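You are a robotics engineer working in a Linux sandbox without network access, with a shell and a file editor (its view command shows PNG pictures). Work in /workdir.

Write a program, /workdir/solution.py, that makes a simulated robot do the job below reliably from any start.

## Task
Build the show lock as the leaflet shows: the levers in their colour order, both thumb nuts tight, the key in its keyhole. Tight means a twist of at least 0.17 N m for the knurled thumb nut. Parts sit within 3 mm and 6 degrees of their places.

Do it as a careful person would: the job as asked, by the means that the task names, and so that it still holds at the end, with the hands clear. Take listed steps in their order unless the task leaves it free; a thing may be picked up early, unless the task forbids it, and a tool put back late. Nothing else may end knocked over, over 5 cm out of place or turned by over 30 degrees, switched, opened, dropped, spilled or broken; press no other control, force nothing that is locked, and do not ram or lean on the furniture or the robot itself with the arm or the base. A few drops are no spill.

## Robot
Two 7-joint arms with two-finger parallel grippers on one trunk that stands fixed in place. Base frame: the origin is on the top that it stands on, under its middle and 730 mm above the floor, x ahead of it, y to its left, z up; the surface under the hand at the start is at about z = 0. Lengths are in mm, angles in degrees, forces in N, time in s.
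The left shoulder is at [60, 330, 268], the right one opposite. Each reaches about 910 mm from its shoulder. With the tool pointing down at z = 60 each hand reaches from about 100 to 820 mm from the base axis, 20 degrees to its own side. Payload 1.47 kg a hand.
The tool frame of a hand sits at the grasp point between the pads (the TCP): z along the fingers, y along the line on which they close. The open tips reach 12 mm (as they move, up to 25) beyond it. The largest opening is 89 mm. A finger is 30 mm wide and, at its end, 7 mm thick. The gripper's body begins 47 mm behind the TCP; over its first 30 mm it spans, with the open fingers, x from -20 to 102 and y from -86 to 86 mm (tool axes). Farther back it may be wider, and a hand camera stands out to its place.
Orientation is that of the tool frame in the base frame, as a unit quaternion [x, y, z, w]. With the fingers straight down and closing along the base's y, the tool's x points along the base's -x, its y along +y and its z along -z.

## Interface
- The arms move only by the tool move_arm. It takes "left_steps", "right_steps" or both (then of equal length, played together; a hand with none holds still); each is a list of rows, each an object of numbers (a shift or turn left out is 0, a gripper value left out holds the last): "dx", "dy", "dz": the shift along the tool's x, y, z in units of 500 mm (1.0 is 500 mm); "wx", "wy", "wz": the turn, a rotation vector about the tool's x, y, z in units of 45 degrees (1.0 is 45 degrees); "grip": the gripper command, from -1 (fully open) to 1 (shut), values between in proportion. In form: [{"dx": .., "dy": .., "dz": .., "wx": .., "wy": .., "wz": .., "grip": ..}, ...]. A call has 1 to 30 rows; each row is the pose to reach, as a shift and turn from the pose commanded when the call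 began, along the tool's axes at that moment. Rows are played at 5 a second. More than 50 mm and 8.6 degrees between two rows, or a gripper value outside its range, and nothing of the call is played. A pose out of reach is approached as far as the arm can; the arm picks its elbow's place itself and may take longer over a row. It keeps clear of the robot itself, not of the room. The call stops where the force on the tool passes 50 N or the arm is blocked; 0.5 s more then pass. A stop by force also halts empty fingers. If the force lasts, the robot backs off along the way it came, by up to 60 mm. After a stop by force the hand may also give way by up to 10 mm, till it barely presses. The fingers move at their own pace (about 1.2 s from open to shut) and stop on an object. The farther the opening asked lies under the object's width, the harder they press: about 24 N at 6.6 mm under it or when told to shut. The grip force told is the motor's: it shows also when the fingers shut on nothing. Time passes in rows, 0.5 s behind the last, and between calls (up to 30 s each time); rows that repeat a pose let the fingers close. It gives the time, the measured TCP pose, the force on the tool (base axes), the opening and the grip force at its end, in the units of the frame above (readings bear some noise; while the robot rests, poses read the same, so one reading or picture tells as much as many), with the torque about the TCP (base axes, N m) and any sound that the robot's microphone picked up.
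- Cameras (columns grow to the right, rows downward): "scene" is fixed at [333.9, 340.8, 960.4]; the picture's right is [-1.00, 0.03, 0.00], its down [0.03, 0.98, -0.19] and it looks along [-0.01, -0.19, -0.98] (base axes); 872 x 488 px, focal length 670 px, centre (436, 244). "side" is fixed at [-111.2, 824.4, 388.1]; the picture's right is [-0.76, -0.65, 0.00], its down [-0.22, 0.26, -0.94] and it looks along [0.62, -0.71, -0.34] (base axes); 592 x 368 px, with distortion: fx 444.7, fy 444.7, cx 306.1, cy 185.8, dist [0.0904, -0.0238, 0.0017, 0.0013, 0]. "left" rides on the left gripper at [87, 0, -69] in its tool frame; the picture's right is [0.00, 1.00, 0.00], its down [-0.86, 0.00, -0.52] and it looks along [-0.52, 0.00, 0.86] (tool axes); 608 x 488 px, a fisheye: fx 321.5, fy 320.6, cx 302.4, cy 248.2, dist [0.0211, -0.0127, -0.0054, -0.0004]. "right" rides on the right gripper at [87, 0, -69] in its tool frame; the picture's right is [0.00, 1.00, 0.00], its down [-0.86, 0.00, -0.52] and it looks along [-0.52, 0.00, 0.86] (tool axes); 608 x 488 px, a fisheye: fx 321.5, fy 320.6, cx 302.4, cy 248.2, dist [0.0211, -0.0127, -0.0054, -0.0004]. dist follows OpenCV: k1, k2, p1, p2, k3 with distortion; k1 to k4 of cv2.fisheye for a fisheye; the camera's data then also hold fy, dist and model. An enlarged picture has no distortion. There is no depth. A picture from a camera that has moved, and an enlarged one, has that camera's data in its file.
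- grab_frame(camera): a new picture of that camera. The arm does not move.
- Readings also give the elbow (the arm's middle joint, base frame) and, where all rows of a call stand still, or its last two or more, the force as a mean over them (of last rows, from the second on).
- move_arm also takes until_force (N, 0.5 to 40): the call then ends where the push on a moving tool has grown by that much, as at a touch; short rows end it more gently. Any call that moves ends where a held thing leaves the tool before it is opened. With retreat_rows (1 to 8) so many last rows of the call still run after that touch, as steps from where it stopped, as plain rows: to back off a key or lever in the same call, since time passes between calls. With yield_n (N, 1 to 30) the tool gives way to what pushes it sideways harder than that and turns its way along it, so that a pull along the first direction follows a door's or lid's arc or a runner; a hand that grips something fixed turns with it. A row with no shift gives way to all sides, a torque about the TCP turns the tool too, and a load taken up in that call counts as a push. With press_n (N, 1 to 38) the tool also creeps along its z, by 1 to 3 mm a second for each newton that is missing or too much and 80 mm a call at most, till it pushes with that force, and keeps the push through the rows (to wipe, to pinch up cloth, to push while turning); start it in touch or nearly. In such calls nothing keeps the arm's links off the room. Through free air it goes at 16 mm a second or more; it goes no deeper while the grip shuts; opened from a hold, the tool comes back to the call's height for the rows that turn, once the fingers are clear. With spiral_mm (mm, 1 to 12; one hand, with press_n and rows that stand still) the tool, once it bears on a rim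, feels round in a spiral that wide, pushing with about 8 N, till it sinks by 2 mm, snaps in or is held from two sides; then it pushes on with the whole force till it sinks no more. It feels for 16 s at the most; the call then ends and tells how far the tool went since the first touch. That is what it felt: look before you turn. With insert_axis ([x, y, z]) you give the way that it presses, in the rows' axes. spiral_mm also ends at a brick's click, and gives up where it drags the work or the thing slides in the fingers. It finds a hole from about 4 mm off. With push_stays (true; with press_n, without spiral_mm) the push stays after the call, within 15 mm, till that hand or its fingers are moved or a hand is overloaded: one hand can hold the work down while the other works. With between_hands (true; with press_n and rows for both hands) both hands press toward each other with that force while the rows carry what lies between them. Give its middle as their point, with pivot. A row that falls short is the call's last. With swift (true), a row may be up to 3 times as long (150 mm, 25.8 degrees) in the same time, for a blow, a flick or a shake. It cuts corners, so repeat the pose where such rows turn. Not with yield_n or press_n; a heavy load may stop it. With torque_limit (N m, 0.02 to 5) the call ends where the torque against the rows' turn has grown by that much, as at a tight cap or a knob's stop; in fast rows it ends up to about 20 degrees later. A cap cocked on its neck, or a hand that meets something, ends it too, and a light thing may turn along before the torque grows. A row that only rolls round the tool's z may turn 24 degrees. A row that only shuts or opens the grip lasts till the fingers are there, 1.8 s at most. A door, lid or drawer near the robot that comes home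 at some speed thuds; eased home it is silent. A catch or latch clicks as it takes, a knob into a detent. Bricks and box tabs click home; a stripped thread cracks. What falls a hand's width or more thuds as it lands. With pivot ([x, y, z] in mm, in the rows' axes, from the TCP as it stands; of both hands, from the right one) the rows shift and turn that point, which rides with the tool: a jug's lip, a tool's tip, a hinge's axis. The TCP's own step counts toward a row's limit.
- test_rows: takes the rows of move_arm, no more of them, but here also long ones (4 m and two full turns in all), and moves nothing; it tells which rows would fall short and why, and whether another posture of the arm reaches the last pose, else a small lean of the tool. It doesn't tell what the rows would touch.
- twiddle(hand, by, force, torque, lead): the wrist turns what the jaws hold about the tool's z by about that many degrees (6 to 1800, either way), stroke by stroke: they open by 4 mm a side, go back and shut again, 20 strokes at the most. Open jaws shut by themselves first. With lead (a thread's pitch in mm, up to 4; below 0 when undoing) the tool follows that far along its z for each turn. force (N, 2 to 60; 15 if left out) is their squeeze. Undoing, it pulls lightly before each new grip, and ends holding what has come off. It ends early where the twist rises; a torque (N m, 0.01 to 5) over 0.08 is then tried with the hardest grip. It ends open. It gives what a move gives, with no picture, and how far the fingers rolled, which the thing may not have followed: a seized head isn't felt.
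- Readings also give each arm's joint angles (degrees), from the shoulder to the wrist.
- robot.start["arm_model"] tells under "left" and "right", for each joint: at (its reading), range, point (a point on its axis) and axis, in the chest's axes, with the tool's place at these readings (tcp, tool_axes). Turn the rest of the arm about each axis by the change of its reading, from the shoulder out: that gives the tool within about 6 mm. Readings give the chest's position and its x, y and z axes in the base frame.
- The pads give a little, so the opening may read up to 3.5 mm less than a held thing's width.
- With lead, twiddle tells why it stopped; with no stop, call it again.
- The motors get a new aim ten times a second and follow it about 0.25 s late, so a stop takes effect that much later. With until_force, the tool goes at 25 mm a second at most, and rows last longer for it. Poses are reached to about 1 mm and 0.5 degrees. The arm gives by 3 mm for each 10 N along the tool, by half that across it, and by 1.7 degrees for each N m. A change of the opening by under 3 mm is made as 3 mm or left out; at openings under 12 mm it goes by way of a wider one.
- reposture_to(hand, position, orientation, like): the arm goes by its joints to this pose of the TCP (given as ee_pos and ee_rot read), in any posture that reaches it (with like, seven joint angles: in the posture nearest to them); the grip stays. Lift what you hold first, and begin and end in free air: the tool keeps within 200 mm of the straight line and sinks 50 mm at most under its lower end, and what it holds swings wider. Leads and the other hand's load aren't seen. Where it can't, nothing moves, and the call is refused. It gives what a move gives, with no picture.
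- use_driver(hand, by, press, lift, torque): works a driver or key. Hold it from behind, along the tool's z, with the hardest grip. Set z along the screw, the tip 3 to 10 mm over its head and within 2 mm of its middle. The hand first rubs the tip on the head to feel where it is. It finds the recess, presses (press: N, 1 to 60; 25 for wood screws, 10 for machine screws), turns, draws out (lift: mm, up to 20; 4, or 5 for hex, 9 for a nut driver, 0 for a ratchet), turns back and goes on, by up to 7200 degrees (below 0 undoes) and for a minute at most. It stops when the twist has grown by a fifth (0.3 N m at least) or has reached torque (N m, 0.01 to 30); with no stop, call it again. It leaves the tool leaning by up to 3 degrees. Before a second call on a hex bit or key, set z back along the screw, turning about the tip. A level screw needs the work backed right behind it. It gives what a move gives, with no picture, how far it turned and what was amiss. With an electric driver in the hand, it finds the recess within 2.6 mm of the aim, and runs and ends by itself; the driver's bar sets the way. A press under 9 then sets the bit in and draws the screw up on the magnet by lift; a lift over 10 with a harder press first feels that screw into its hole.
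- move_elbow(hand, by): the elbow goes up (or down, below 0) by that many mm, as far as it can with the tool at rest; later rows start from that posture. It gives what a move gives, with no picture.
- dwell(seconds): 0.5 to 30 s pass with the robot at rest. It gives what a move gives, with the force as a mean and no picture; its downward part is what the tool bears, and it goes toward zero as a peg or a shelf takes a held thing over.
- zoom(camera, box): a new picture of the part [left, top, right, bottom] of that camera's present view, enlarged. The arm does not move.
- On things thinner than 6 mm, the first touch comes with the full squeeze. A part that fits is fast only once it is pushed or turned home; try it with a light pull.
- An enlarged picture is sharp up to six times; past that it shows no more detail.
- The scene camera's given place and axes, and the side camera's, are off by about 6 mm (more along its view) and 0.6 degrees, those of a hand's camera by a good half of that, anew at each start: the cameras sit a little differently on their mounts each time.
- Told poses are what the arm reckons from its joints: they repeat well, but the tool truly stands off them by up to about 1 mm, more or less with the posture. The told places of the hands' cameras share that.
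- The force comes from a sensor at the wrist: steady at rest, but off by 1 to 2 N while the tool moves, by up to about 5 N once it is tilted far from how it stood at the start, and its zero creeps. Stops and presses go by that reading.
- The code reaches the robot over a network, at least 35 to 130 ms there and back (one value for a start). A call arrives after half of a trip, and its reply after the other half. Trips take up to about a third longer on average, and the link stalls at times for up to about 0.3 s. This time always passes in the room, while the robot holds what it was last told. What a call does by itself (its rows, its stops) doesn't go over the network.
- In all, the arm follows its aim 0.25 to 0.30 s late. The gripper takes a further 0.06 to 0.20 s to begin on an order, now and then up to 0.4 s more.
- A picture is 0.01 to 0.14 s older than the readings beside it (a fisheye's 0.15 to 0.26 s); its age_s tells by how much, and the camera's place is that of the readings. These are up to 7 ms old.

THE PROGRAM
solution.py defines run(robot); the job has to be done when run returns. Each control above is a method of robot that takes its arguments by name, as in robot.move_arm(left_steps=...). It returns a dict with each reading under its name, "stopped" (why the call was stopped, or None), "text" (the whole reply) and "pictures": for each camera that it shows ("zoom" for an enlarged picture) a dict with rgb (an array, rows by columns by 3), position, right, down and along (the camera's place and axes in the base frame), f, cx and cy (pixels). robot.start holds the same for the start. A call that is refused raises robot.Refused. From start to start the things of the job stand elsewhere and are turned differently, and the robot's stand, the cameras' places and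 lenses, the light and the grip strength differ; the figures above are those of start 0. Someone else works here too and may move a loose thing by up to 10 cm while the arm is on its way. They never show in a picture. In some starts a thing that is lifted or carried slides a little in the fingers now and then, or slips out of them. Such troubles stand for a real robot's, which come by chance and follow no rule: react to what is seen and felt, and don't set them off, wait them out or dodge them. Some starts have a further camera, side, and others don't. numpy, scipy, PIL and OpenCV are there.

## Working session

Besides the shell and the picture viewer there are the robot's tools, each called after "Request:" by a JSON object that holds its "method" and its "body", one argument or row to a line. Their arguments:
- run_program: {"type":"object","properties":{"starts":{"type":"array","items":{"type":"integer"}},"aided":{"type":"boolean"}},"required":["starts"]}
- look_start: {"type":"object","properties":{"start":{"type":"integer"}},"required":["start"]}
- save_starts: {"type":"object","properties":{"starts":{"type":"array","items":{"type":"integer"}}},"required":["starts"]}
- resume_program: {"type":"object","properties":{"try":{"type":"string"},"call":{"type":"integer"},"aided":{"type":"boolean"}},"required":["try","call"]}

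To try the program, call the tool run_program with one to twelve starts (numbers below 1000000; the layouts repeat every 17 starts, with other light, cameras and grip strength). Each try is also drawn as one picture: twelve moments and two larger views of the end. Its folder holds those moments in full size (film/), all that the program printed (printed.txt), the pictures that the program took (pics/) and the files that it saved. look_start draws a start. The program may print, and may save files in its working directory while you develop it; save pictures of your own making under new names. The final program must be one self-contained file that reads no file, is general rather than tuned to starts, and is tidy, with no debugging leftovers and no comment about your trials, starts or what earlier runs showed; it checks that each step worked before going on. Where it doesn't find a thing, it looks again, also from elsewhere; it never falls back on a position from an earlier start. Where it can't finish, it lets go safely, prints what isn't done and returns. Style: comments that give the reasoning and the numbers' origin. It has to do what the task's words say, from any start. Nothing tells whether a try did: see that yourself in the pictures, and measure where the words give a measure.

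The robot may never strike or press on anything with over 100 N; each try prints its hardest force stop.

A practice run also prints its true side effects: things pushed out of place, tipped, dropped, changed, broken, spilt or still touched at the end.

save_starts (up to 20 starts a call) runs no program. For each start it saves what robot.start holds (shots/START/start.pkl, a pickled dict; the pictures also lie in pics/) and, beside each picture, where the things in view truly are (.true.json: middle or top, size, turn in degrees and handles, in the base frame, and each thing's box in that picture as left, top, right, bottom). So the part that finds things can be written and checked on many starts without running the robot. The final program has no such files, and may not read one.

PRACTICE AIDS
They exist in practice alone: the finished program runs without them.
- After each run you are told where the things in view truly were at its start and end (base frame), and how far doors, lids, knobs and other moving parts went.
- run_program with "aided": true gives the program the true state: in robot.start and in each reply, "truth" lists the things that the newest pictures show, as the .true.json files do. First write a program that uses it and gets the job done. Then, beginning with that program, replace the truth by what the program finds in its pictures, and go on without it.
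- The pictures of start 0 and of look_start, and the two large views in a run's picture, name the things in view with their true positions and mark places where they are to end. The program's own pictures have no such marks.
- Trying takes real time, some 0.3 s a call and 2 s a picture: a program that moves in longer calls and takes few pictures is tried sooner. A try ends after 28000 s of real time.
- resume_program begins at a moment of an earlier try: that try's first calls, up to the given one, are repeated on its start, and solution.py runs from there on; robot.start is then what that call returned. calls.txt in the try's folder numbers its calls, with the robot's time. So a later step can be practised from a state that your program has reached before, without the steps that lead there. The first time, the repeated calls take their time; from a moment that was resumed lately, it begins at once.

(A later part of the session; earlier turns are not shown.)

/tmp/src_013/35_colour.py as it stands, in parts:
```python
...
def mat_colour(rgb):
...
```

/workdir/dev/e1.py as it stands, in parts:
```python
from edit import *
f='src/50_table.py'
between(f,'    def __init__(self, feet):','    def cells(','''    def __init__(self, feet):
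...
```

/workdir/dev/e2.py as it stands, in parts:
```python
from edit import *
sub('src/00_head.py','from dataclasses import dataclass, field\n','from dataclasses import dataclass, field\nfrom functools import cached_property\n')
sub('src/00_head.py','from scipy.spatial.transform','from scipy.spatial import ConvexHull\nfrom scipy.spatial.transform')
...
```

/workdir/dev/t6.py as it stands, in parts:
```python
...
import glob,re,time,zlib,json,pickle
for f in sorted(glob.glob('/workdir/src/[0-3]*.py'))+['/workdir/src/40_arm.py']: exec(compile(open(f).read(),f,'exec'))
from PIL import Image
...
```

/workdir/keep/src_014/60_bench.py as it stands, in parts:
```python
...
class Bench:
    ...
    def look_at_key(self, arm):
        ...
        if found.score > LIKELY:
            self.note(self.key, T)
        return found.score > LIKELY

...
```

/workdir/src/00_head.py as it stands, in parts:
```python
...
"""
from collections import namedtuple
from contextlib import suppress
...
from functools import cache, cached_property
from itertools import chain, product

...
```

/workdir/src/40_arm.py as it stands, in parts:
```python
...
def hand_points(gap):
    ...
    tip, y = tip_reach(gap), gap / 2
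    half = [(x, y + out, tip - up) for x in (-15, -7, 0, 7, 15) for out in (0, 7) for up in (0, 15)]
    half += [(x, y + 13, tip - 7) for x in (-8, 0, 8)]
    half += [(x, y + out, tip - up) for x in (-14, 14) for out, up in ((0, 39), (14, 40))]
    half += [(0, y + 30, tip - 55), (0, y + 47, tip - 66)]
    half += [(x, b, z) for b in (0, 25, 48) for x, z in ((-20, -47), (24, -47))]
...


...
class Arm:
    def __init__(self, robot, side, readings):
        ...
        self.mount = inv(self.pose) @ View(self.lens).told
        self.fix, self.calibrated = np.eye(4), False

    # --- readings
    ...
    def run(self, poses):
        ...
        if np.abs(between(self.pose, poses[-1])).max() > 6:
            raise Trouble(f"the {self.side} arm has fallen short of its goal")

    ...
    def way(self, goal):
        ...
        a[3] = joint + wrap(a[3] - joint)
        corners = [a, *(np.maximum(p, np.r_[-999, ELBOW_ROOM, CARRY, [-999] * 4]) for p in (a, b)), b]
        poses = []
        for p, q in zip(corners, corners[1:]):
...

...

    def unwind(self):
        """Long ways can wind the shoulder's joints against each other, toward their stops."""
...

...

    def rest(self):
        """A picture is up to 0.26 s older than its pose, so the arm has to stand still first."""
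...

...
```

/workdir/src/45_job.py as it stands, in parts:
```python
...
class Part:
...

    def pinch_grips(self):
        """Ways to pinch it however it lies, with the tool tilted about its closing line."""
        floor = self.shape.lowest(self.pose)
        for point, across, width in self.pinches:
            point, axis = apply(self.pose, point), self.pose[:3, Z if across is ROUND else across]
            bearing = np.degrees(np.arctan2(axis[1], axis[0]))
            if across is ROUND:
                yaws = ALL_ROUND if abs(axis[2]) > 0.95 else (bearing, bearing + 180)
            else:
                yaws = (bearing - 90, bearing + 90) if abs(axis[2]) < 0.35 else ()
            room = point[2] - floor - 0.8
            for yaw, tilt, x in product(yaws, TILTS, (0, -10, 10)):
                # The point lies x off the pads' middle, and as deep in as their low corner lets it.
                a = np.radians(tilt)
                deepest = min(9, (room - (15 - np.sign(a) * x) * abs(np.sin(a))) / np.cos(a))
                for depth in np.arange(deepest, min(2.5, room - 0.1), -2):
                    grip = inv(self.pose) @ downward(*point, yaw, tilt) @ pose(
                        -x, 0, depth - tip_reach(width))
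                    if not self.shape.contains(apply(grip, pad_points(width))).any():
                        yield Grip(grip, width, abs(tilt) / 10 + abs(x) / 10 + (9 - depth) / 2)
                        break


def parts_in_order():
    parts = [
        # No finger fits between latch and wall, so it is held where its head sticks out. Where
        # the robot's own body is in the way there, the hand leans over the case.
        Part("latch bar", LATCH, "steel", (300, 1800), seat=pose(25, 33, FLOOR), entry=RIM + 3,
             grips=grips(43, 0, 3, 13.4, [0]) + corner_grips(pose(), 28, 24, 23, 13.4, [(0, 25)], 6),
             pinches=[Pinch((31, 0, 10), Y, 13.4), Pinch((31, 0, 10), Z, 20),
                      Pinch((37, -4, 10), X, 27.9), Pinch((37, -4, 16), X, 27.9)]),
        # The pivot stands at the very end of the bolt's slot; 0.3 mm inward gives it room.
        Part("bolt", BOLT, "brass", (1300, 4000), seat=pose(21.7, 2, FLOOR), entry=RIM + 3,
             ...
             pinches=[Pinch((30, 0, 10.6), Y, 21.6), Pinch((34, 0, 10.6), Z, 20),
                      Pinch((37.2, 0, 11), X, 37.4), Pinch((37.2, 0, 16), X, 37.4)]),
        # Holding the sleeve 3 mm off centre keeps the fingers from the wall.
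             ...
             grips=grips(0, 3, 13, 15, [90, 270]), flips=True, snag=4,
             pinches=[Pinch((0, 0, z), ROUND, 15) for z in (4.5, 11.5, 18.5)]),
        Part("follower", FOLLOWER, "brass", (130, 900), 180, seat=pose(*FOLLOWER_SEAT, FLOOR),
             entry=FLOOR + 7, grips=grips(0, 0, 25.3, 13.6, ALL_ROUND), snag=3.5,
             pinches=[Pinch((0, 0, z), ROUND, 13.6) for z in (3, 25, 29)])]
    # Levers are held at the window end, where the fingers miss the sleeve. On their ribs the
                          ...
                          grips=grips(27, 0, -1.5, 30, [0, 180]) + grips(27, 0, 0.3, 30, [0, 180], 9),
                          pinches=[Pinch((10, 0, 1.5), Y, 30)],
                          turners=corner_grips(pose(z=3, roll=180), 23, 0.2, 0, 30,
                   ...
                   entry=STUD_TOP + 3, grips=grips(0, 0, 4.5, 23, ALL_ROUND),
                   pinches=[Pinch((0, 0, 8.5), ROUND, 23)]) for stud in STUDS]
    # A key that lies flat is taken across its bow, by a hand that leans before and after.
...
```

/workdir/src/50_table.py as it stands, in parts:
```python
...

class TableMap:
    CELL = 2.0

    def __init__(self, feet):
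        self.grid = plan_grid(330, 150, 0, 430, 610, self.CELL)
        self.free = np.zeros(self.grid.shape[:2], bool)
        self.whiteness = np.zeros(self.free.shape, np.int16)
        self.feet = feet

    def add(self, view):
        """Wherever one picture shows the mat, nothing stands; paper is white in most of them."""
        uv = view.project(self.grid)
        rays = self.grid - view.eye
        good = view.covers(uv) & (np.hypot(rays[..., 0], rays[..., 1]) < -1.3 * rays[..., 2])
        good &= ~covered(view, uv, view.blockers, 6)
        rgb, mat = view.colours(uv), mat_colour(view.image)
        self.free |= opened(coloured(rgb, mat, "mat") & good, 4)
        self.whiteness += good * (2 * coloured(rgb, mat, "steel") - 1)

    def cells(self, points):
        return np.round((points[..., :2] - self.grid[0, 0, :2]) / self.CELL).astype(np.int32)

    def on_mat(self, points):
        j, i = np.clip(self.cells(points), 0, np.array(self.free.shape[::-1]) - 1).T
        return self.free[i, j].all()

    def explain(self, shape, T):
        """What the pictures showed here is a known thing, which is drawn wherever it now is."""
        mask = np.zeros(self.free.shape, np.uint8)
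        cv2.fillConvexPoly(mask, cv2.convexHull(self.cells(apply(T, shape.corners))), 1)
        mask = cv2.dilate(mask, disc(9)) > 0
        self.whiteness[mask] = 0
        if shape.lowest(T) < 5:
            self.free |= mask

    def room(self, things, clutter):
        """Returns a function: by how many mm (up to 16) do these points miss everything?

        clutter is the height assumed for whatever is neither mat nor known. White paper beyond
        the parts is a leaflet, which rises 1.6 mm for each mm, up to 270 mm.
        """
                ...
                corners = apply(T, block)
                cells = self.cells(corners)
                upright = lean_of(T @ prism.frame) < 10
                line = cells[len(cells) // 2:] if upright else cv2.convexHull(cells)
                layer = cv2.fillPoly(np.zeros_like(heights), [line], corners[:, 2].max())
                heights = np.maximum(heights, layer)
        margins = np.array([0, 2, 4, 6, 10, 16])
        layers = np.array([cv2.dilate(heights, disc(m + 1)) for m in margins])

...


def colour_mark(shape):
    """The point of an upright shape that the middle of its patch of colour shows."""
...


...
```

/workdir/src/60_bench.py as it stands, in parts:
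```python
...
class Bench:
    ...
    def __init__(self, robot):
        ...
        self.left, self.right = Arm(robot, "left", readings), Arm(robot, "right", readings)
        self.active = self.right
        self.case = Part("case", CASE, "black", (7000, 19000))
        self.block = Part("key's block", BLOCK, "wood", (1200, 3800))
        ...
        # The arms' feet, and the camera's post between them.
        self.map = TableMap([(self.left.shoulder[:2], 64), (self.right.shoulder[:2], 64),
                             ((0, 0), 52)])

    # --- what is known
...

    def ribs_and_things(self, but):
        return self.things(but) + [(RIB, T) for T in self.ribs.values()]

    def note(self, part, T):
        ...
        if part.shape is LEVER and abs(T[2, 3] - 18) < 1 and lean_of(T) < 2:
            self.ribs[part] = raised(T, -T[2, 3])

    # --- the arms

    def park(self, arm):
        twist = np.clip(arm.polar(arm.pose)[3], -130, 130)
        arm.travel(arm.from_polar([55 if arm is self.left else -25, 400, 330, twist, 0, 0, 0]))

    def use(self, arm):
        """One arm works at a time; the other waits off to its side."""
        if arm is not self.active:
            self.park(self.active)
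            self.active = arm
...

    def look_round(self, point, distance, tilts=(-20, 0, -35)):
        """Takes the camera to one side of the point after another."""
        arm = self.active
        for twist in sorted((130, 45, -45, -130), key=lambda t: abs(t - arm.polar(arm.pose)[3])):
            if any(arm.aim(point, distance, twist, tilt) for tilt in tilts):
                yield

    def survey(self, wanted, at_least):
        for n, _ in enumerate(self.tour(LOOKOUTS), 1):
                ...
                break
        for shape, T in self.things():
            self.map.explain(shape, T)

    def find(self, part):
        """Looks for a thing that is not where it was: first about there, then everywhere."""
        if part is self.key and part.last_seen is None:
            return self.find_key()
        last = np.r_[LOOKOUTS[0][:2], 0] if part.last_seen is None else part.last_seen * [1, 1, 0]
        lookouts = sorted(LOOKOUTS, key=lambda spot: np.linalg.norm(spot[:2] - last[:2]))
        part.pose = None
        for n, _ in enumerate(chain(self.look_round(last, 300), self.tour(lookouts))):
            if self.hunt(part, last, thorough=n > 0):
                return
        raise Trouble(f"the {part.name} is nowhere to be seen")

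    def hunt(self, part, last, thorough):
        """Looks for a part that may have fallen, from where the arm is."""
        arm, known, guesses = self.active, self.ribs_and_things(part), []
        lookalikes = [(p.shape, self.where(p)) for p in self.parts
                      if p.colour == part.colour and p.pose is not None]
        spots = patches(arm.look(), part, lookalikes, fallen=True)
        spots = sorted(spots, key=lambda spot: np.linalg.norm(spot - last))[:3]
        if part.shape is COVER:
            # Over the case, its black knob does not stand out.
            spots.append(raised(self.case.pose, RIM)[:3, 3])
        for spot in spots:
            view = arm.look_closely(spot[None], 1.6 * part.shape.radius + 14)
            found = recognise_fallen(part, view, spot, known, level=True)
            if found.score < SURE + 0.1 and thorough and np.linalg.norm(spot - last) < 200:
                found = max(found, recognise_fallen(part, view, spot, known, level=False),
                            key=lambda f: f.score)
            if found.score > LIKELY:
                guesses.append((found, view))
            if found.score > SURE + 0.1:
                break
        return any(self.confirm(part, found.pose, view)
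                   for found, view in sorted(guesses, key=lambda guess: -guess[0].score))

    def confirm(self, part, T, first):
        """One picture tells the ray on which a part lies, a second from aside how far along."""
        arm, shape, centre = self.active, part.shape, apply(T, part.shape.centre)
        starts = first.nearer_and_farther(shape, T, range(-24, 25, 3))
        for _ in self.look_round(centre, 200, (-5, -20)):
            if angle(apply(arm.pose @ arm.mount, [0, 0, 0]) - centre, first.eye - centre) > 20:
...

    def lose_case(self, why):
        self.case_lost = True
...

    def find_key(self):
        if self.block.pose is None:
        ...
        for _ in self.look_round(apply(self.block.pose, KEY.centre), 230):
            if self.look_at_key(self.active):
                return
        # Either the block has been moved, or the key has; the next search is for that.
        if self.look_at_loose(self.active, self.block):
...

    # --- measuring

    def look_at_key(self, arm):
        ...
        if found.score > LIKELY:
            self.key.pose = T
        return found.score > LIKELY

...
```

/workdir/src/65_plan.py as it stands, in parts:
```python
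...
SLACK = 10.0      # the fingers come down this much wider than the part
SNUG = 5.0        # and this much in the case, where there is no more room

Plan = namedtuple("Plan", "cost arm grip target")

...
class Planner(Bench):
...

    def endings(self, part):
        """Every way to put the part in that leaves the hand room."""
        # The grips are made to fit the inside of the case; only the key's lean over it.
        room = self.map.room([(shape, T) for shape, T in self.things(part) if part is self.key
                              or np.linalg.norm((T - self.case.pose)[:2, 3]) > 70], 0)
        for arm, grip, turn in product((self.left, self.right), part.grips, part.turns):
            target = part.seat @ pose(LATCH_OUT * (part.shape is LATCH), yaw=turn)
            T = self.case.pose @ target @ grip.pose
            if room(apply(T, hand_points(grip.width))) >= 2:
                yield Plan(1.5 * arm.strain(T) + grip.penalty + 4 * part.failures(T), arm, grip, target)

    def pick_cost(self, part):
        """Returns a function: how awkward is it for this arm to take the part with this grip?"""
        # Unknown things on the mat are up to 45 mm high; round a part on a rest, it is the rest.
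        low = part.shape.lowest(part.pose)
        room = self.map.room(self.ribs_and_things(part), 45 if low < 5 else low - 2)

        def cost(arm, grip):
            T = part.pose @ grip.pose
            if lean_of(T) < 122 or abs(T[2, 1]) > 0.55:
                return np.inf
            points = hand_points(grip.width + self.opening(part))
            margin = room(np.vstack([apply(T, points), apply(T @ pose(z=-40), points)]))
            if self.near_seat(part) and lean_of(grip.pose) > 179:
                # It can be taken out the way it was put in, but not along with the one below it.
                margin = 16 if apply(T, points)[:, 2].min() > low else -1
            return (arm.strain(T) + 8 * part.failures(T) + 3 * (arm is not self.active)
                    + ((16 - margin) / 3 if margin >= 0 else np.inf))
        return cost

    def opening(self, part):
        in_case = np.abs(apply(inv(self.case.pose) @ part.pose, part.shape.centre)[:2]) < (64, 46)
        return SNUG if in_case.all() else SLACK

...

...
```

```bash
cd /workdir
cd dev && cat > e3.py <<'EOF'
from edit import *
# ---------------- arm
f='src/40_arm.py'
between(f,'''    half = [(x, y + out, tip - up) for x in (-15, -7''','''    half += [(0, y + 30''','''    half = [(x, y + out, tip) for x in range(-15, 16, 3) for out in (0, 3.5, 7)]
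    half += [(x, y + out, tip - up) for x in (-15, 15) for out in (0, 7) for up in range(4, 40, 5)]
    half += [(x, y + out, tip - 7) for x in range(-8, 9, 4) for out in (10, 13)]
    half += [(x, y + 14, tip - 40) for x in (-14, 14)]
''')
sub(f,'''        self.fix, self.calibrated = np.eye(4), False
''','''        self.fix, self.calibrated, self.stuck = np.eye(4), False, False
''')
sub(f,'''            raise Trouble(f"the {self.side} arm has fallen short of its goal")''','''            self.stuck = True
            raise Trouble(f"the {self.side} arm has fallen short of its goal")''')
sub(f,'''        corners = [a, *(np.maximum(p, np.r_[-999, ELBOW_ROOM, CARRY, [-999] * 4]) for p in (a, b)), b]
''','''        high = [np.maximum(p, np.r_[-999, ELBOW_ROOM, CARRY, [-999] * 4]) for p in (a, b)]
        # Farther to the side than this stand the camera's post and the other arm.
        ahead = [np.r_[np.clip(p[0], -68, 68), p[1:]] for p in high]
        corners = [a, high[0], *ahead, high[1], b]
''')
between(f,'    def unwind(self):','    def rest(self):','''    def retire(self, bearing, swing=0):
        """Goes out into free air and sorts the joints there, the shoulder swung aside so far."""
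        twist = np.clip(self.polar(self.pose)[3], -90, 90)
        T = self.from_polar([bearing, 400, 330, twist, 0, 0, 0])
        if self.reaches(T):
            self.travel(T)
        like = np.array([-self.sign * bearing - swing, -20, swing, 120, 0, 75, self.sign * twist])
        self.call("reposture_to", hand=self.side, position=T[:3, 3].tolist(), like=like.tolist(),
                  orientation=Rotation.from_matrix(T[:3, :3]).as_quat().tolist())
        self.stuck = False

    def unwind(self):
        """Long ways can wind the shoulder's joints against each other, toward their stops."""
        if self.stuck or abs(self.joints[2]) > 40:
            self.retire(np.clip(self.polar(self.pose)[0], -40, 55))

    def strain(self, T):
        """A rough measure of how awkward a pose is; infinite if it is not worth testing."""
        wrist = apply(T, [0, 0, -300])[:2]
        own, other = (np.linalg.norm(wrist - self.shoulder[:2] * [1, side]) for side in (1, -1))
        if not 165 < own < 735 or other < 110:
            return np.inf
        twist = abs(self.polar(T)[3])
        return (max(0, ELBOW_ROOM - own) / 10 + max(0, own - 650) / 12 + max(0, 190 - other) / 15
                + max(0, twist - 140) / 10 + twist / 300)

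    # --- seeing

    def aim(self, point, distance, twist, tilt, apart_from=None):
        """Takes the camera to where it looks straight at the point; False if it cannot.

        If another eye is given, the two have to look from directions 20 degrees apart.
        """
        T = downward(0, 0, 0, self.polar(pose(*point))[0] + 180 + twist, tilt)
        eye = point - distance * (T @ self.mount)[:3, 2]
        if apart_from is not None and angle(eye - point, apart_from - point) < 20:
            return False
        T = pose(*(eye - (T @ self.mount)[:3, 3])) @ T
        if not self.reaches(T):
            return False
        self.travel(T)
        self.rest()
        return True

''')
# ---------------- job
f='src/45_job.py'
between(f,'    def pinch_grips(self):','def parts_in_order','''    def pinch_grips(self):
        """Ways to pinch it however it lies, with the tool tilted about its closing line."""
        floor = self.shape.lowest(self.pose) + 0.8
        for point, across, width in self.pinches:
            point, axis = apply(self.pose, point), self.pose[:3, Z if across is ROUND else across]
            bearing, rise = np.degrees(np.arctan2(axis[1], axis[0])), 90 - angle(axis, UP)
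            if across is ROUND:
                sides = product(ALL_ROUND if abs(rise) > 72 else (bearing, bearing + 180), [0])
            else:
                sides = [(bearing - 90, rise), (bearing + 90, -rise)] if abs(rise) < 35 else []
            for (yaw, roll), tilt, x in product(sides, TILTS, range(-10, 11, 5)):
                # The point lies x off the pads' middle, and no deeper in than the floor allows.
                T = pose(*point, yaw, roll=roll) @ downward(0, 0, 0, 0, tilt)
                T = T @ pose(-x, 0, -tip_reach(width))
                deepest = (apply(T, hand_points(width + 2))[:, 2].min() - floor) / -T[2, 2]
                for depth in np.arange(min(9, deepest), min(2.5, point[2] - floor - 0.1), -3):
                    grip = inv(self.pose) @ T @ pose(z=depth)
                    if not self.shape.contains(apply(grip, pad_points(width))).any():
                        yield Grip(grip, width, (abs(tilt) + abs(roll) + abs(x)) / 10 + (9 - depth) / 2)

    def presses(self):
        """Ways to set the shut fingers on top of it."""
        points = apply(self.pose, self.shape.whole.points)
        middle = apply(self.pose, self.shape.balance)
        for spot in [middle, *(0.7 * points + 0.3 * middle)[::len(points) // 8]]:
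            under = np.linalg.norm(points[:, :2] - spot[:2], axis=1) < 16
            for yaw in range(0, 360, 30) if under.any() else ():
                yield from corner_grips(inv(self.pose) @ pose(*spot[:2], 0, yaw), 0, points[under, 2].max(),
                                        0, 0, [(0, 0), (0, 25)], np.linalg.norm(spot - middle) / 10)


''')
sub(f,'''             pinches=[Pinch((31, 0, 10), Y, 13.4), Pinch((31, 0, 10), Z, 20),
                      Pinch((37, -4, 10), X, 27.9), Pinch((37, -4, 16), X, 27.9)]),''','''             pinches=[Pinch((31, 0, 10), Y, 13.4), Pinch((31, 0, 10), Z, 20),
                      Pinch((37, -4, 10), X, 27.9), Pinch((37, -4, 16), X, 27.9),
                      *(Pinch((x, 0, 4), *side) for x in (-25, 0) for side in ((Y, 5.7), (Z, 8)))]),''')
sub(f,'''                      Pinch((37.2, 0, 11), X, 37.4), Pinch((37.2, 0, 16), X, 37.4)]),''','''                      Pinch((44, 0, 10.6), Y, 21.6), Pinch((44, 0, 10.6), Z, 20),
                      Pinch((37.2, 0, 11), X, 37.4), Pinch((37.2, 0, 16), X, 37.4),
                      Pinch((0, 0, 1.8), Y, 16)]),''')
sub(f,'''             pinches=[Pinch((0, 0, z), ROUND, 15) for z in (4.5, 11.5, 18.5)]),''','''             pinches=[Pinch((0, 0, z), ROUND, 15) for z in (4.5, 11.5, 18.5)]
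             + [Pinch((0, 0, 11.5), Z, 23)]),''')
sub(f,'''             pinches=[Pinch((0, 0, z), ROUND, 13.6) for z in (3, 25, 29)])]''','''             pinches=[Pinch((0, 0, z), ROUND, 13.6) for z in (3, 25, 29)] + [Pinch((0, 0, 16), Z, 32)])]''')
sub(f,'''                          pinches=[Pinch((10, 0, 1.5), Y, 30)],''','''                          pinches=[Pinch((3, 0, 1.5), Y, 30), Pinch((18, 0, 1.5), Y, 30),
                                   Pinch((-0.2, 0, 1.5), X, 58.5), Pinch((22, 0, 1.5), Z, 3),
                                   Pinch((-15, 0, 1.5), Z, 3)],''')
sub(f,'''                   pinches=[Pinch((0, 0, 8.5), ROUND, 23)]) for stud in STUDS]''','''                   pinches=[Pinch((0, 0, z), ROUND, 23) for z in (6, 11)] + [Pinch((0, 0, 6.5), Z, 13)])
              for stud in STUDS]''')
# ---------------- table
f='src/50_table.py'
between(f,'class TableMap:','def colour_mark','''class TableMap:
    """A plan of the table in cells of a square millimetre."""

    def __init__(self, feet):
        self.grid = plan_grid(330, 150, 0, 430, 610, 1.0)
        self.free = np.zeros(self.grid.shape[:2], bool)
        self.whiteness = np.zeros(self.free.shape, np.int16)
        # How far each cell is from the robot's own feet. They hide and shade the mat round them.
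        self.apart = np.min([np.linalg.norm(self.grid[..., :2] - centre, axis=2) - radius
                             for centre, radius in feet], axis=0)

    def add(self, view):
        """Wherever one picture shows the mat, nothing stands; paper is white in most of them."""
        uv = view.project(self.grid)
        rays = self.grid - view.eye
        good = view.covers(uv) & (np.hypot(rays[..., 0], rays[..., 1]) < -1.3 * rays[..., 2])
        good &= ~covered(view, uv, view.blockers, 6)
        rgb, mat = view.colours(uv), mat_colour(view.image)
        self.free |= opened(coloured(rgb, mat, "mat") & good, 7)
        self.whiteness += good * (2 * coloured(rgb, mat, "steel") - 1)

    def cells(self, points):
        return np.round(points[..., :2] - self.grid[0, 0, :2]).astype(np.int32)

    def on_mat(self, points):
        j, i = np.clip(self.cells(points), 0, np.array(self.free.shape[::-1]) - 1).T
        return self.free[i, j].all()

    def explain(self, shape, T):
        """What the pictures showed here is a known thing, which is drawn wherever it now is."""
        mask = np.zeros(self.free.shape, np.uint8)
        cv2.fillConvexPoly(mask, cv2.convexHull(self.cells(apply(T, shape.corners))), 1)
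        mask = cv2.dilate(mask, disc(17)) > 0
        self.whiteness[mask] = 0
        if shape.lowest(T) < 5:
            self.free |= mask

    def room(self, things, clutter):
        """Returns a function: by how many mm (up to 14) do these points miss everything?

        clutter is the height assumed for whatever is neither mat nor known. White paper beyond
        the parts is a leaflet, which rises 1.6 mm for each mm, up to 270 mm.
        """
        white = opened((self.whiteness > 0) & ~self.free & (self.grid[..., 0] > 450), 6)
        paper = np.cumsum(cv2.dilate(white.astype(np.uint8), np.ones((41, 1))), axis=1) > 0
        slope = np.minimum(1.6 * np.cumsum(paper, axis=1), 270)
        # To the left of the last of the mat, the table has ended.
        table = np.cumsum(self.free[::-1], axis=0)[::-1] > 0
        unknown = opened(table & ~self.free, 3) & (self.apart > 30)
        heights = np.where(self.apart < 0, 999, np.maximum(slope, clutter) * unknown).astype(np.float32)
        for shape, T in things:
            for prism, block in zip(shape.prisms, shape.blocks):
                corners = apply(T, block)
                if lean_of(T @ prism.frame) < 10:
                    layer = cv2.fillPoly(np.zeros_like(heights), [self.cells(corners[len(block) // 2:])],
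                                         corners[:, 2].max())
                    heights = np.maximum(heights, layer)
                else:
                    self._draw_leaning(heights, corners)
        margins = np.array([0, 1, 2, 4, 8, 14])
        layers = np.array([cv2.dilate(heights, disc(2 * m + 1)) for m in margins])

        def room(points):
            j, i = np.clip(self.cells(points), 0, np.array(heights.shape[::-1]) - 1).T
            # Finger tips may just graze what they stand over; the arm gives that much.
            return margins[(points[:, 2] + 0.5 > layers[:, i, j]).all(1)].max(initial=-1)
        return room

    def _draw_leaning(self, heights, corners):
        mask = np.zeros(heights.shape, np.uint8)
        under = cv2.fillConvexPoly(mask, cv2.convexHull(self.cells(corners)), 1) > 0
        faces = ConvexHull(corners).equations
        faces = faces[faces[:, 2] > 0.2]
        top = (-(self.grid[under][:, :2] @ faces[:, :2].T + faces[:, 3]) / faces[:, 2]).min(1)
        heights[under] = np.maximum(heights[under], top)


''')
EOF
python3 e3.py && cd .. && python3 - <<'EOF'
import sys; sys.path.insert(0,'dev')
exec(open('dev/env.py').read())
print('ok')
EOF
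```

```text
ok
```

```bash
cd /workdir/dev && cat > e4.py <<'EOF'
from edit import *
f='src/50_table.py'
between(f,'                if lean_of(T @ prism.frame) < 10:','        margins = np','''                cells = self.cells(corners)
                upright = lean_of(T @ prism.frame) < 10
                line = cells[len(cells) // 2:] if upright else cv2.convexHull(cells)
                layer = cv2.fillPoly(np.zeros_like(heights), [line], corners[:, 2].max())
                heights = np.maximum(heights, layer)
''')
between(f,'    def _draw_leaning','def colour_mark','\n')
f='src/60_bench.py'
sub(f,'''        self.map = TableMap([(self.left.shoulder[:2], 64), (self.right.shoulder[:2], 64),
                             ((0, 0), 52)])
''','''        self.map = TableMap([(self.left.shoulder[:2], 62), (self.right.shoulder[:2], 62),
                             ((0, 0), 52)])
        self.chance = np.random.default_rng(0)
''')
sub(f,'''            self.ribs[part] = raised(T, -T[2, 3])
''','''            self.ribs.setdefault(part, raised(T, -T[2, 3]))
''') if 0 else None
between(f,'    def park(self, arm):','    def use(self','''    def park(self, arm):
        if arm is self.left:
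            # Its shoulder bulges to one side; swung round, it lets the right hand near its foot.
            arm.retire(55, swing=110)
        else:
            arm.retire(-25)

''')
between(f,'    def look_round(self','    def survey','''    def look_round(self, point, distance, apart_from=None):
        """Takes the camera to one side of the point after another, never twice to the same spot."""
        arm = self.active
        for twist in sorted((130, 50, 0, -50, -130), key=lambda t: abs(t - arm.polar(arm.pose)[3])):
            twist += self.chance.uniform(-15, 15)
            tilts = (-20, 0, -35, 20) if apart_from is None else (-5, -20, 20)
            if any(arm.aim(point, distance, twist, tilt, apart_from) for tilt in tilts):
                yield

''')
sub(f,'''        for shape, T in self.things():
            self.map.explain(shape, T)
''','''        for shape, T in self.ribs_and_things():
            self.map.explain(shape, T)
''')
sub(f,'def ribs_and_things(self, but):','def ribs_and_things(self, but=None):')
between(f,'    def find(self, part):','    def lose_case','''    def find(self, part):
        """Looks for a thing that is not where it was: first about there, then everywhere."""
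        part.pose = None
        if part is self.key and self.find_key_in_block():
            return
        last = np.r_[LOOKOUTS[0][:2], 0] if part.last_seen is None else part.last_seen * [1, 1, 0]
        lookouts = sorted(LOOKOUTS, key=lambda spot: np.linalg.norm(spot[:2] - last[:2]))
        for n, _ in enumerate(chain(self.look_round(last, 300), self.tour(lookouts))):
            if self.hunt(part, last, thorough=n > 0):
                return
        raise Trouble(f"the {part.name} is nowhere to be seen")

    def hunt(self, part, last, thorough):
        """Looks for a part that may have fallen, from where the arm is."""
        arm, known, guesses = self.active, self.ribs_and_things(part), []
        lookalikes = [(p.shape, self.where(p)) for p in self.parts
                      if p.colour == part.colour and p.pose is not None]
        spots = patches(arm.look(), part, lookalikes, fallen=True)
        spots = sorted(spots, key=lambda spot: np.linalg.norm(spot - last))[:3]
        if part.shape in (COVER, KEY) and np.linalg.norm(last - self.case.pose[:3, 3]) < 90:
            # If these drop into their places, the one's colour is lost and the other stands on end.
            T = self.case.pose @ part.seat
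            view = arm.look_closely(apply(T, part.shape.corners), 10)
            shape = view.model(part.shape, T)
            starts = search(shape, view, [T @ pose(yaw=a) for a in range(-12, 13, 3)], 8, 3)
            guesses.append((best_fit(shape, starts, [view], [5] * 6, 2.5, self.hiders(part)), view))
            spots.append(apply(T, part.shape.centre))
        elif thorough and part.shape is not LEVER and np.linalg.norm(arm.pose[:2, 3] - last[:2]) < 200:
            # On another part of its own colour it makes no patch.
            spots.append(last + [0, 0, FLOOR])
        for spot in spots:
            if any(found.score > SURE + 0.1 for found, _ in guesses):
                break
            view = arm.look_closely(spot[None], 1.6 * part.shape.radius + 14)
            found = recognise_fallen(part, view, spot, known, level=True)
            if found.score < SURE + 0.1 and thorough and np.linalg.norm(spot - last) < 200:
                found = max(found, recognise_fallen(part, view, spot, known, level=False),
                            key=lambda f: f.score)
            guesses.append((found, view))
        return any(found.score > LIKELY and self.confirm(part, found.pose, view)
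                   for found, view in sorted(guesses, key=lambda guess: -guess[0].score))

    def confirm(self, part, T, first):
        """One picture tells the ray on which a part lies, a second from aside how far along."""
        arm, shape, centre = self.active, part.shape, apply(T, part.shape.centre)
        if any(p is not part and p.shape is shape and p.pose is not None and shape is not LEVER
               and np.linalg.norm(apply(self.where(p), shape.centre) - centre) < 12 for p in self.parts):
            return False
        starts = first.nearer_and_farther(shape, T, range(-24, 25, 3))
        for _ in islice(self.look_round(centre, 200, first.eye), 3):
            second = arm.look_closely(np.vstack([apply(U, shape.corners) for U in starts]), 5)
            T, score = best_fit(shape.whole, starts, [first, second], [9] * 6, 2.5, self.hiders(part))
            if score > SURE:
                self.note(part, shape.settled(T))
                return True
        return False

''')
between(f,'    def find_key(self):','    # --- measuring','''    def find_key_in_block(self):
        """That is where it waits, and where it falls back to if it slips early."""
        arm = self.active
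        for _ in range(2):
            if self.block.pose is None:
                self.find(self.block)
            for _ in islice(self.look_round(apply(self.block.pose, KEY.centre), 230), 3):
                if self.look_at_key(arm):
                    return True
            if self.look_at_loose(arm, self.block):
                return False
            self.block.pose = None
        return False

''')
sub(f,'''        arm = self.active
        for _ in range(2):
            if self.block.pose is None:''','''        for _ in range(2):
            if self.block.pose is None:''')
sub(f,'''                if self.look_at_key(arm):
                    return True
            if self.look_at_loose(arm, self.block):''','''                if self.look_at_key(self.active):
                    return True
            if self.look_at_loose(self.active, self.block):''')
sub(f,'''            self.key.pose = T
''','''            self.note(self.key, T)
''')
sub(f,'''        if part is self.key and part.last_seen is None:
            return self.look_at_key(arm)''','''        if part is self.key and self.block.pose is not None and np.allclose(
                part.pose, self.block.pose @ KEY_IN_BLOCK):
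            return self.look_at_key(arm)''')
sub('src/00_head.py','import chain, product','import chain, islice, product')
sub('src/00_head.py','import namedtuple','import Counter, namedtuple')

f='src/65_plan.py'
sub(f,'''SNUG = 5.0        # and this much in the case, where there is no more room

Plan = namedtuple("Plan", "cost arm grip target")''','''SNUG = 5.0        # or this much, where there is no more room
CLUTTER = 18.0    # the rests are this high; few other things on the mat are higher

Plan = namedtuple("Plan", "cost arm grip gap target", defaults=(None,))''')
between(f,'    def endings(self, part):','        raise Trouble(f"there is no free place','''    def endings(self, part):
        """Every way to put the part in that leaves the hand room."""
        # The grips are made to fit the inside of the case; only the key's lean over it.
        room = self.map.room([(shape, T) for shape, T in self.things(part) if part is self.key
                              or np.linalg.norm((T - self.case.pose)[:2, 3]) > 70], 0)
        for arm, grip, turn in product(self.arms, part.grips, part.turns):
            target = part.seat @ pose(LATCH_OUT * (part.shape is LATCH), yaw=turn)
            T = self.case.pose @ target @ grip.pose
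            if room(apply(T, hand_points(grip.width))) >= 2:
                cost = 1.5 * arm.strain(T) + grip.penalty + 4 * part.failures(T)
                yield Plan(cost, arm, grip, grip.width + SNUG, target)

    def approaches(self, part):
        """Returns a function: the ways in which the arms can come at the part with a grip."""
        room, wary = (self.map.room(self.ribs_and_things(part), height) for height in (CLUTTER, 45))

        def ways(grip):
            T = part.pose @ grip.pose
            # Shutting a little too far shows whether anything else would be caught as well.
            if lean_of(T) < 122 or room(apply(T, hand_points(max(0, grip.width - 2)))) < 0:
                return []
            options = []
            for slack, tightness in ((SLACK, 0), (SNUG, 2)) if grip.width else ((0, 0),):
                points = hand_points(grip.width + slack)
                points = np.vstack([apply(T @ pose(z=-back), points) for back in (0, 15, 40)])
                if (margin := room(points)) >= 0:
                    options.append((16 / (2 + margin) + tightness + 4 * (wary(points) < 0), slack))
            if not options:
                return []
            cost, slack = min(options)
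            return [Plan(cost + 8 * part.failures(T) + arm.strain(T) + 3 * (arm is not self.active),
                         arm, grip, grip.width + slack) for arm in self.arms if arm.strain(T) < np.inf]
        return ways

    def can_work(self, arm, part, T, gap):
        """The robot keeps clear of its own left foot, so toward that a little must be to spare."""
        toward = self.left.shoulder[:2] - T[:2, 3]
        if np.linalg.norm(toward) < 220 and abs(arm.gap - gap) > 3.5:
            # Reach is tested with the fingers as they stand.
            arm.set_gap(gap)
        return arm.reaches(hover(T), T, pose(*2 * unit(toward)) @ T, *lift(part, T))

    def first_in_reach(self, part, plans, stations):
        """The cheapest plan whose stations, each a pose and a gap, its arm can reach."""
        plans, tested = sorted((p for p in plans if p.cost < np.inf), key=lambda p: p.cost), {}
        for arm in dict.fromkeys(p.arm for p in plans):
            self.use(arm)
            for plan in [p for p in plans if p.arm is arm][:150]:
                for T, gap in stations(plan):
                    key = arm.side, (np.round(T, 2) + 0.0).tobytes()
                    if key not in tested:
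                        tested[key] = self.can_work(arm, part, T, gap)
                    if not tested[key]:
                        break
                else:
                    return plan
        return None

    def plan(self, part):
        """How to take the part, if it can be; without a target it has to be moved first."""
        def at_part(plan):
            return [(part.pose @ plan.grip.pose, plan.gap)]

        def at_case(plan):
            push = self.case.pose @ part.seat @ pushing(plan.grip, LATCH_OUT + 5), 0
            return ([(self.case.pose @ plan.target @ plan.grip.pose, plan.grip.width + SNUG)]
                    + [push] * (part.shape is LATCH))

        ways, endings = self.approaches(part), list(self.endings(part))
        direct = [way._replace(cost=way.cost + ending.cost, target=ending.target)
                  for ending in endings for way in ways(ending.grip) if way.arm is ending.arm]
        self.ending = self.first_in_reach(part, direct, lambda plan: at_part(plan) + at_case(plan))
        if self.ending:
            return self.ending
        self.ending = self.first_in_reach(part, endings, at_case)
        if not self.ending:
            raise Trouble(f"no arm can reach the place of the {part.name}")
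        moves = []
        for grip in chain(part.pinch_grips(), part.turners):
            if options := ways(grip):
                extra = grip.penalty + release(part, grip)[0]
                moves += [way._replace(cost=way.cost + extra) for way in options]
        return self.first_in_reach(part, moves, at_part)

    def plan_drag(self, part, shift):
        """Where to set the shut fingers on the part, to draw it along by that shift."""
        ways, room = self.approaches(part), self.map.room(self.ribs_and_things(part), CLUTTER)
        plans = [way._replace(cost=way.cost + grip.penalty + (180 - lean_of(part.pose @ grip.pose)) / 5)
                 for grip in part.presses()
                 if all(room(apply(step(share * between(np.eye(4), shift)) @ part.pose @ grip.pose,
                                   hand_points(0))) >= 0 for share in (0.5, 1))
                 for way in ways(grip)]
        return self.first_in_reach(part, plans, lambda plan: [
            (T @ part.pose @ plan.grip.pose, 0) for T in (np.eye(4), shift)])

    def ways_out(self, part):
        """Shifts that would bring a hemmed-in part more into the open, the best first."""
        room = self.map.room(self.ribs_and_things(part), CLUTTER)
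        points = apply(part.pose, part.shape.whole.points)

        def openness(v):
            return self.chance.uniform(0, 4) + sum(
                min(margin, 8) + 8 * (margin >= 0) for share, up in product((0.3, 0.6, 1), (1, 4, 10))
                for margin in [room(points + share * v + [0, 0, up])])

        shifts = [apply(pose(yaw=a), [length, 0, 0]) for a in range(0, 360, 30) for length in (15, 30)]
        return [pose(*v) for v in sorted(shifts, key=openness, reverse=True)[:4]]

    def free_place(self, arm, part):
        """Where on the mat this arm can let the part go, and how the part will lie there."""
        room, grip, then = self.map.room(self.ribs_and_things(part), 45), self.held, self.ending
        _, T, resting = release(part, grip)
        tool, next_tool = T @ grip.pose, resting @ then.grip.pose
        points = [apply(U, part.shape.points[::6]) * [1, 1, 0] for U in (T, resting)]
        points.append(apply(tool, hand_points(grip.width + SLACK)))
        upright = lean_of(resting) < 10
        if upright:
            points.append(apply(next_tool, hand_points(then.grip.width + SLACK)))
        points, options = np.vstack(points).clip((-np.inf, -np.inf, 0)), []
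        for x, y in product(range(160, 480, 20), range(-140, 500, 20)):
            if room(np.array([[x, y, 0]])) == 14 and self.map.on_mat(np.array([[x, y + 90, 0]])):
                for place in (pose(x, y, 0, yaw) for yaw in range(0, 360, 30)):
                    margin = room(apply(place, points))
                    if margin >= 4:
                        cost = arm.strain(place @ tool) + 24 / margin + 4 * part.failures(place)
                        cost += then.arm.strain(place @ next_tool if upright else place @ tool)
                        # Both arms are at ease from 230 mm off the left foot.
                        cost += max(0, 230 - np.linalg.norm((x, y) - self.left.shoulder[:2])) / 10
                        options.append((cost + np.linalg.norm((place - arm.pose)[:2, 3]) / 300, place))
        for _, place in sorted(options, key=lambda option: option[0])[:60]:
            if arm.reaches(hover(place @ tool), place @ tool):
                part.failed.append(place)
                return place @ T, place @ resting
''')
sub('src/60_bench.py','''        self.active = self.right
''','''        self.arms, self.active = (self.left, self.right), self.right
''')
EOF
python3 e4.py; cd ..; sed -n 1,60p src/65_plan.py | tail -22
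```

```text
        if lean_of(T @ grip.pose) > 99:
            down = shape.settles(-T[2, :3])
            low = min(shape.lowest(T), apply(T, hand)[:, 2].min())
            cost = part.off_upright(down) / 3 + angle(-T[2, :3], down) / 8 + shape.lowest(T) - low
            T = pose(*-apply(T, shape.centre)[:2], -low) @ T
            options.append((cost, T, down))
    cost, T, down = min(options, key=lambda option: option[0])
    return cost, T, shape.laid(T, down)


class Planner(Bench):
    def near_seat(self, part, distance=6):
        centre = part.shape.centre
        return lean_of(part.pose) < 15 and distance > np.linalg.norm(
            apply(part.pose, centre) - apply(self.case.pose @ part.seat, centre))

    def endings(self, part):
        """Every way to put the part in that leaves the hand room."""
        # The grips are made to fit the inside of the case; only the key's lean over it.
        room = self.map.room([(shape, T) for shape, T in self.things(part) if part is self.key
                              or np.linalg.norm((T - self.case.pose)[:2, 3]) > 70], 0)
        for arm, grip, turn in product(self.arms, part.grips, part.turns):
```

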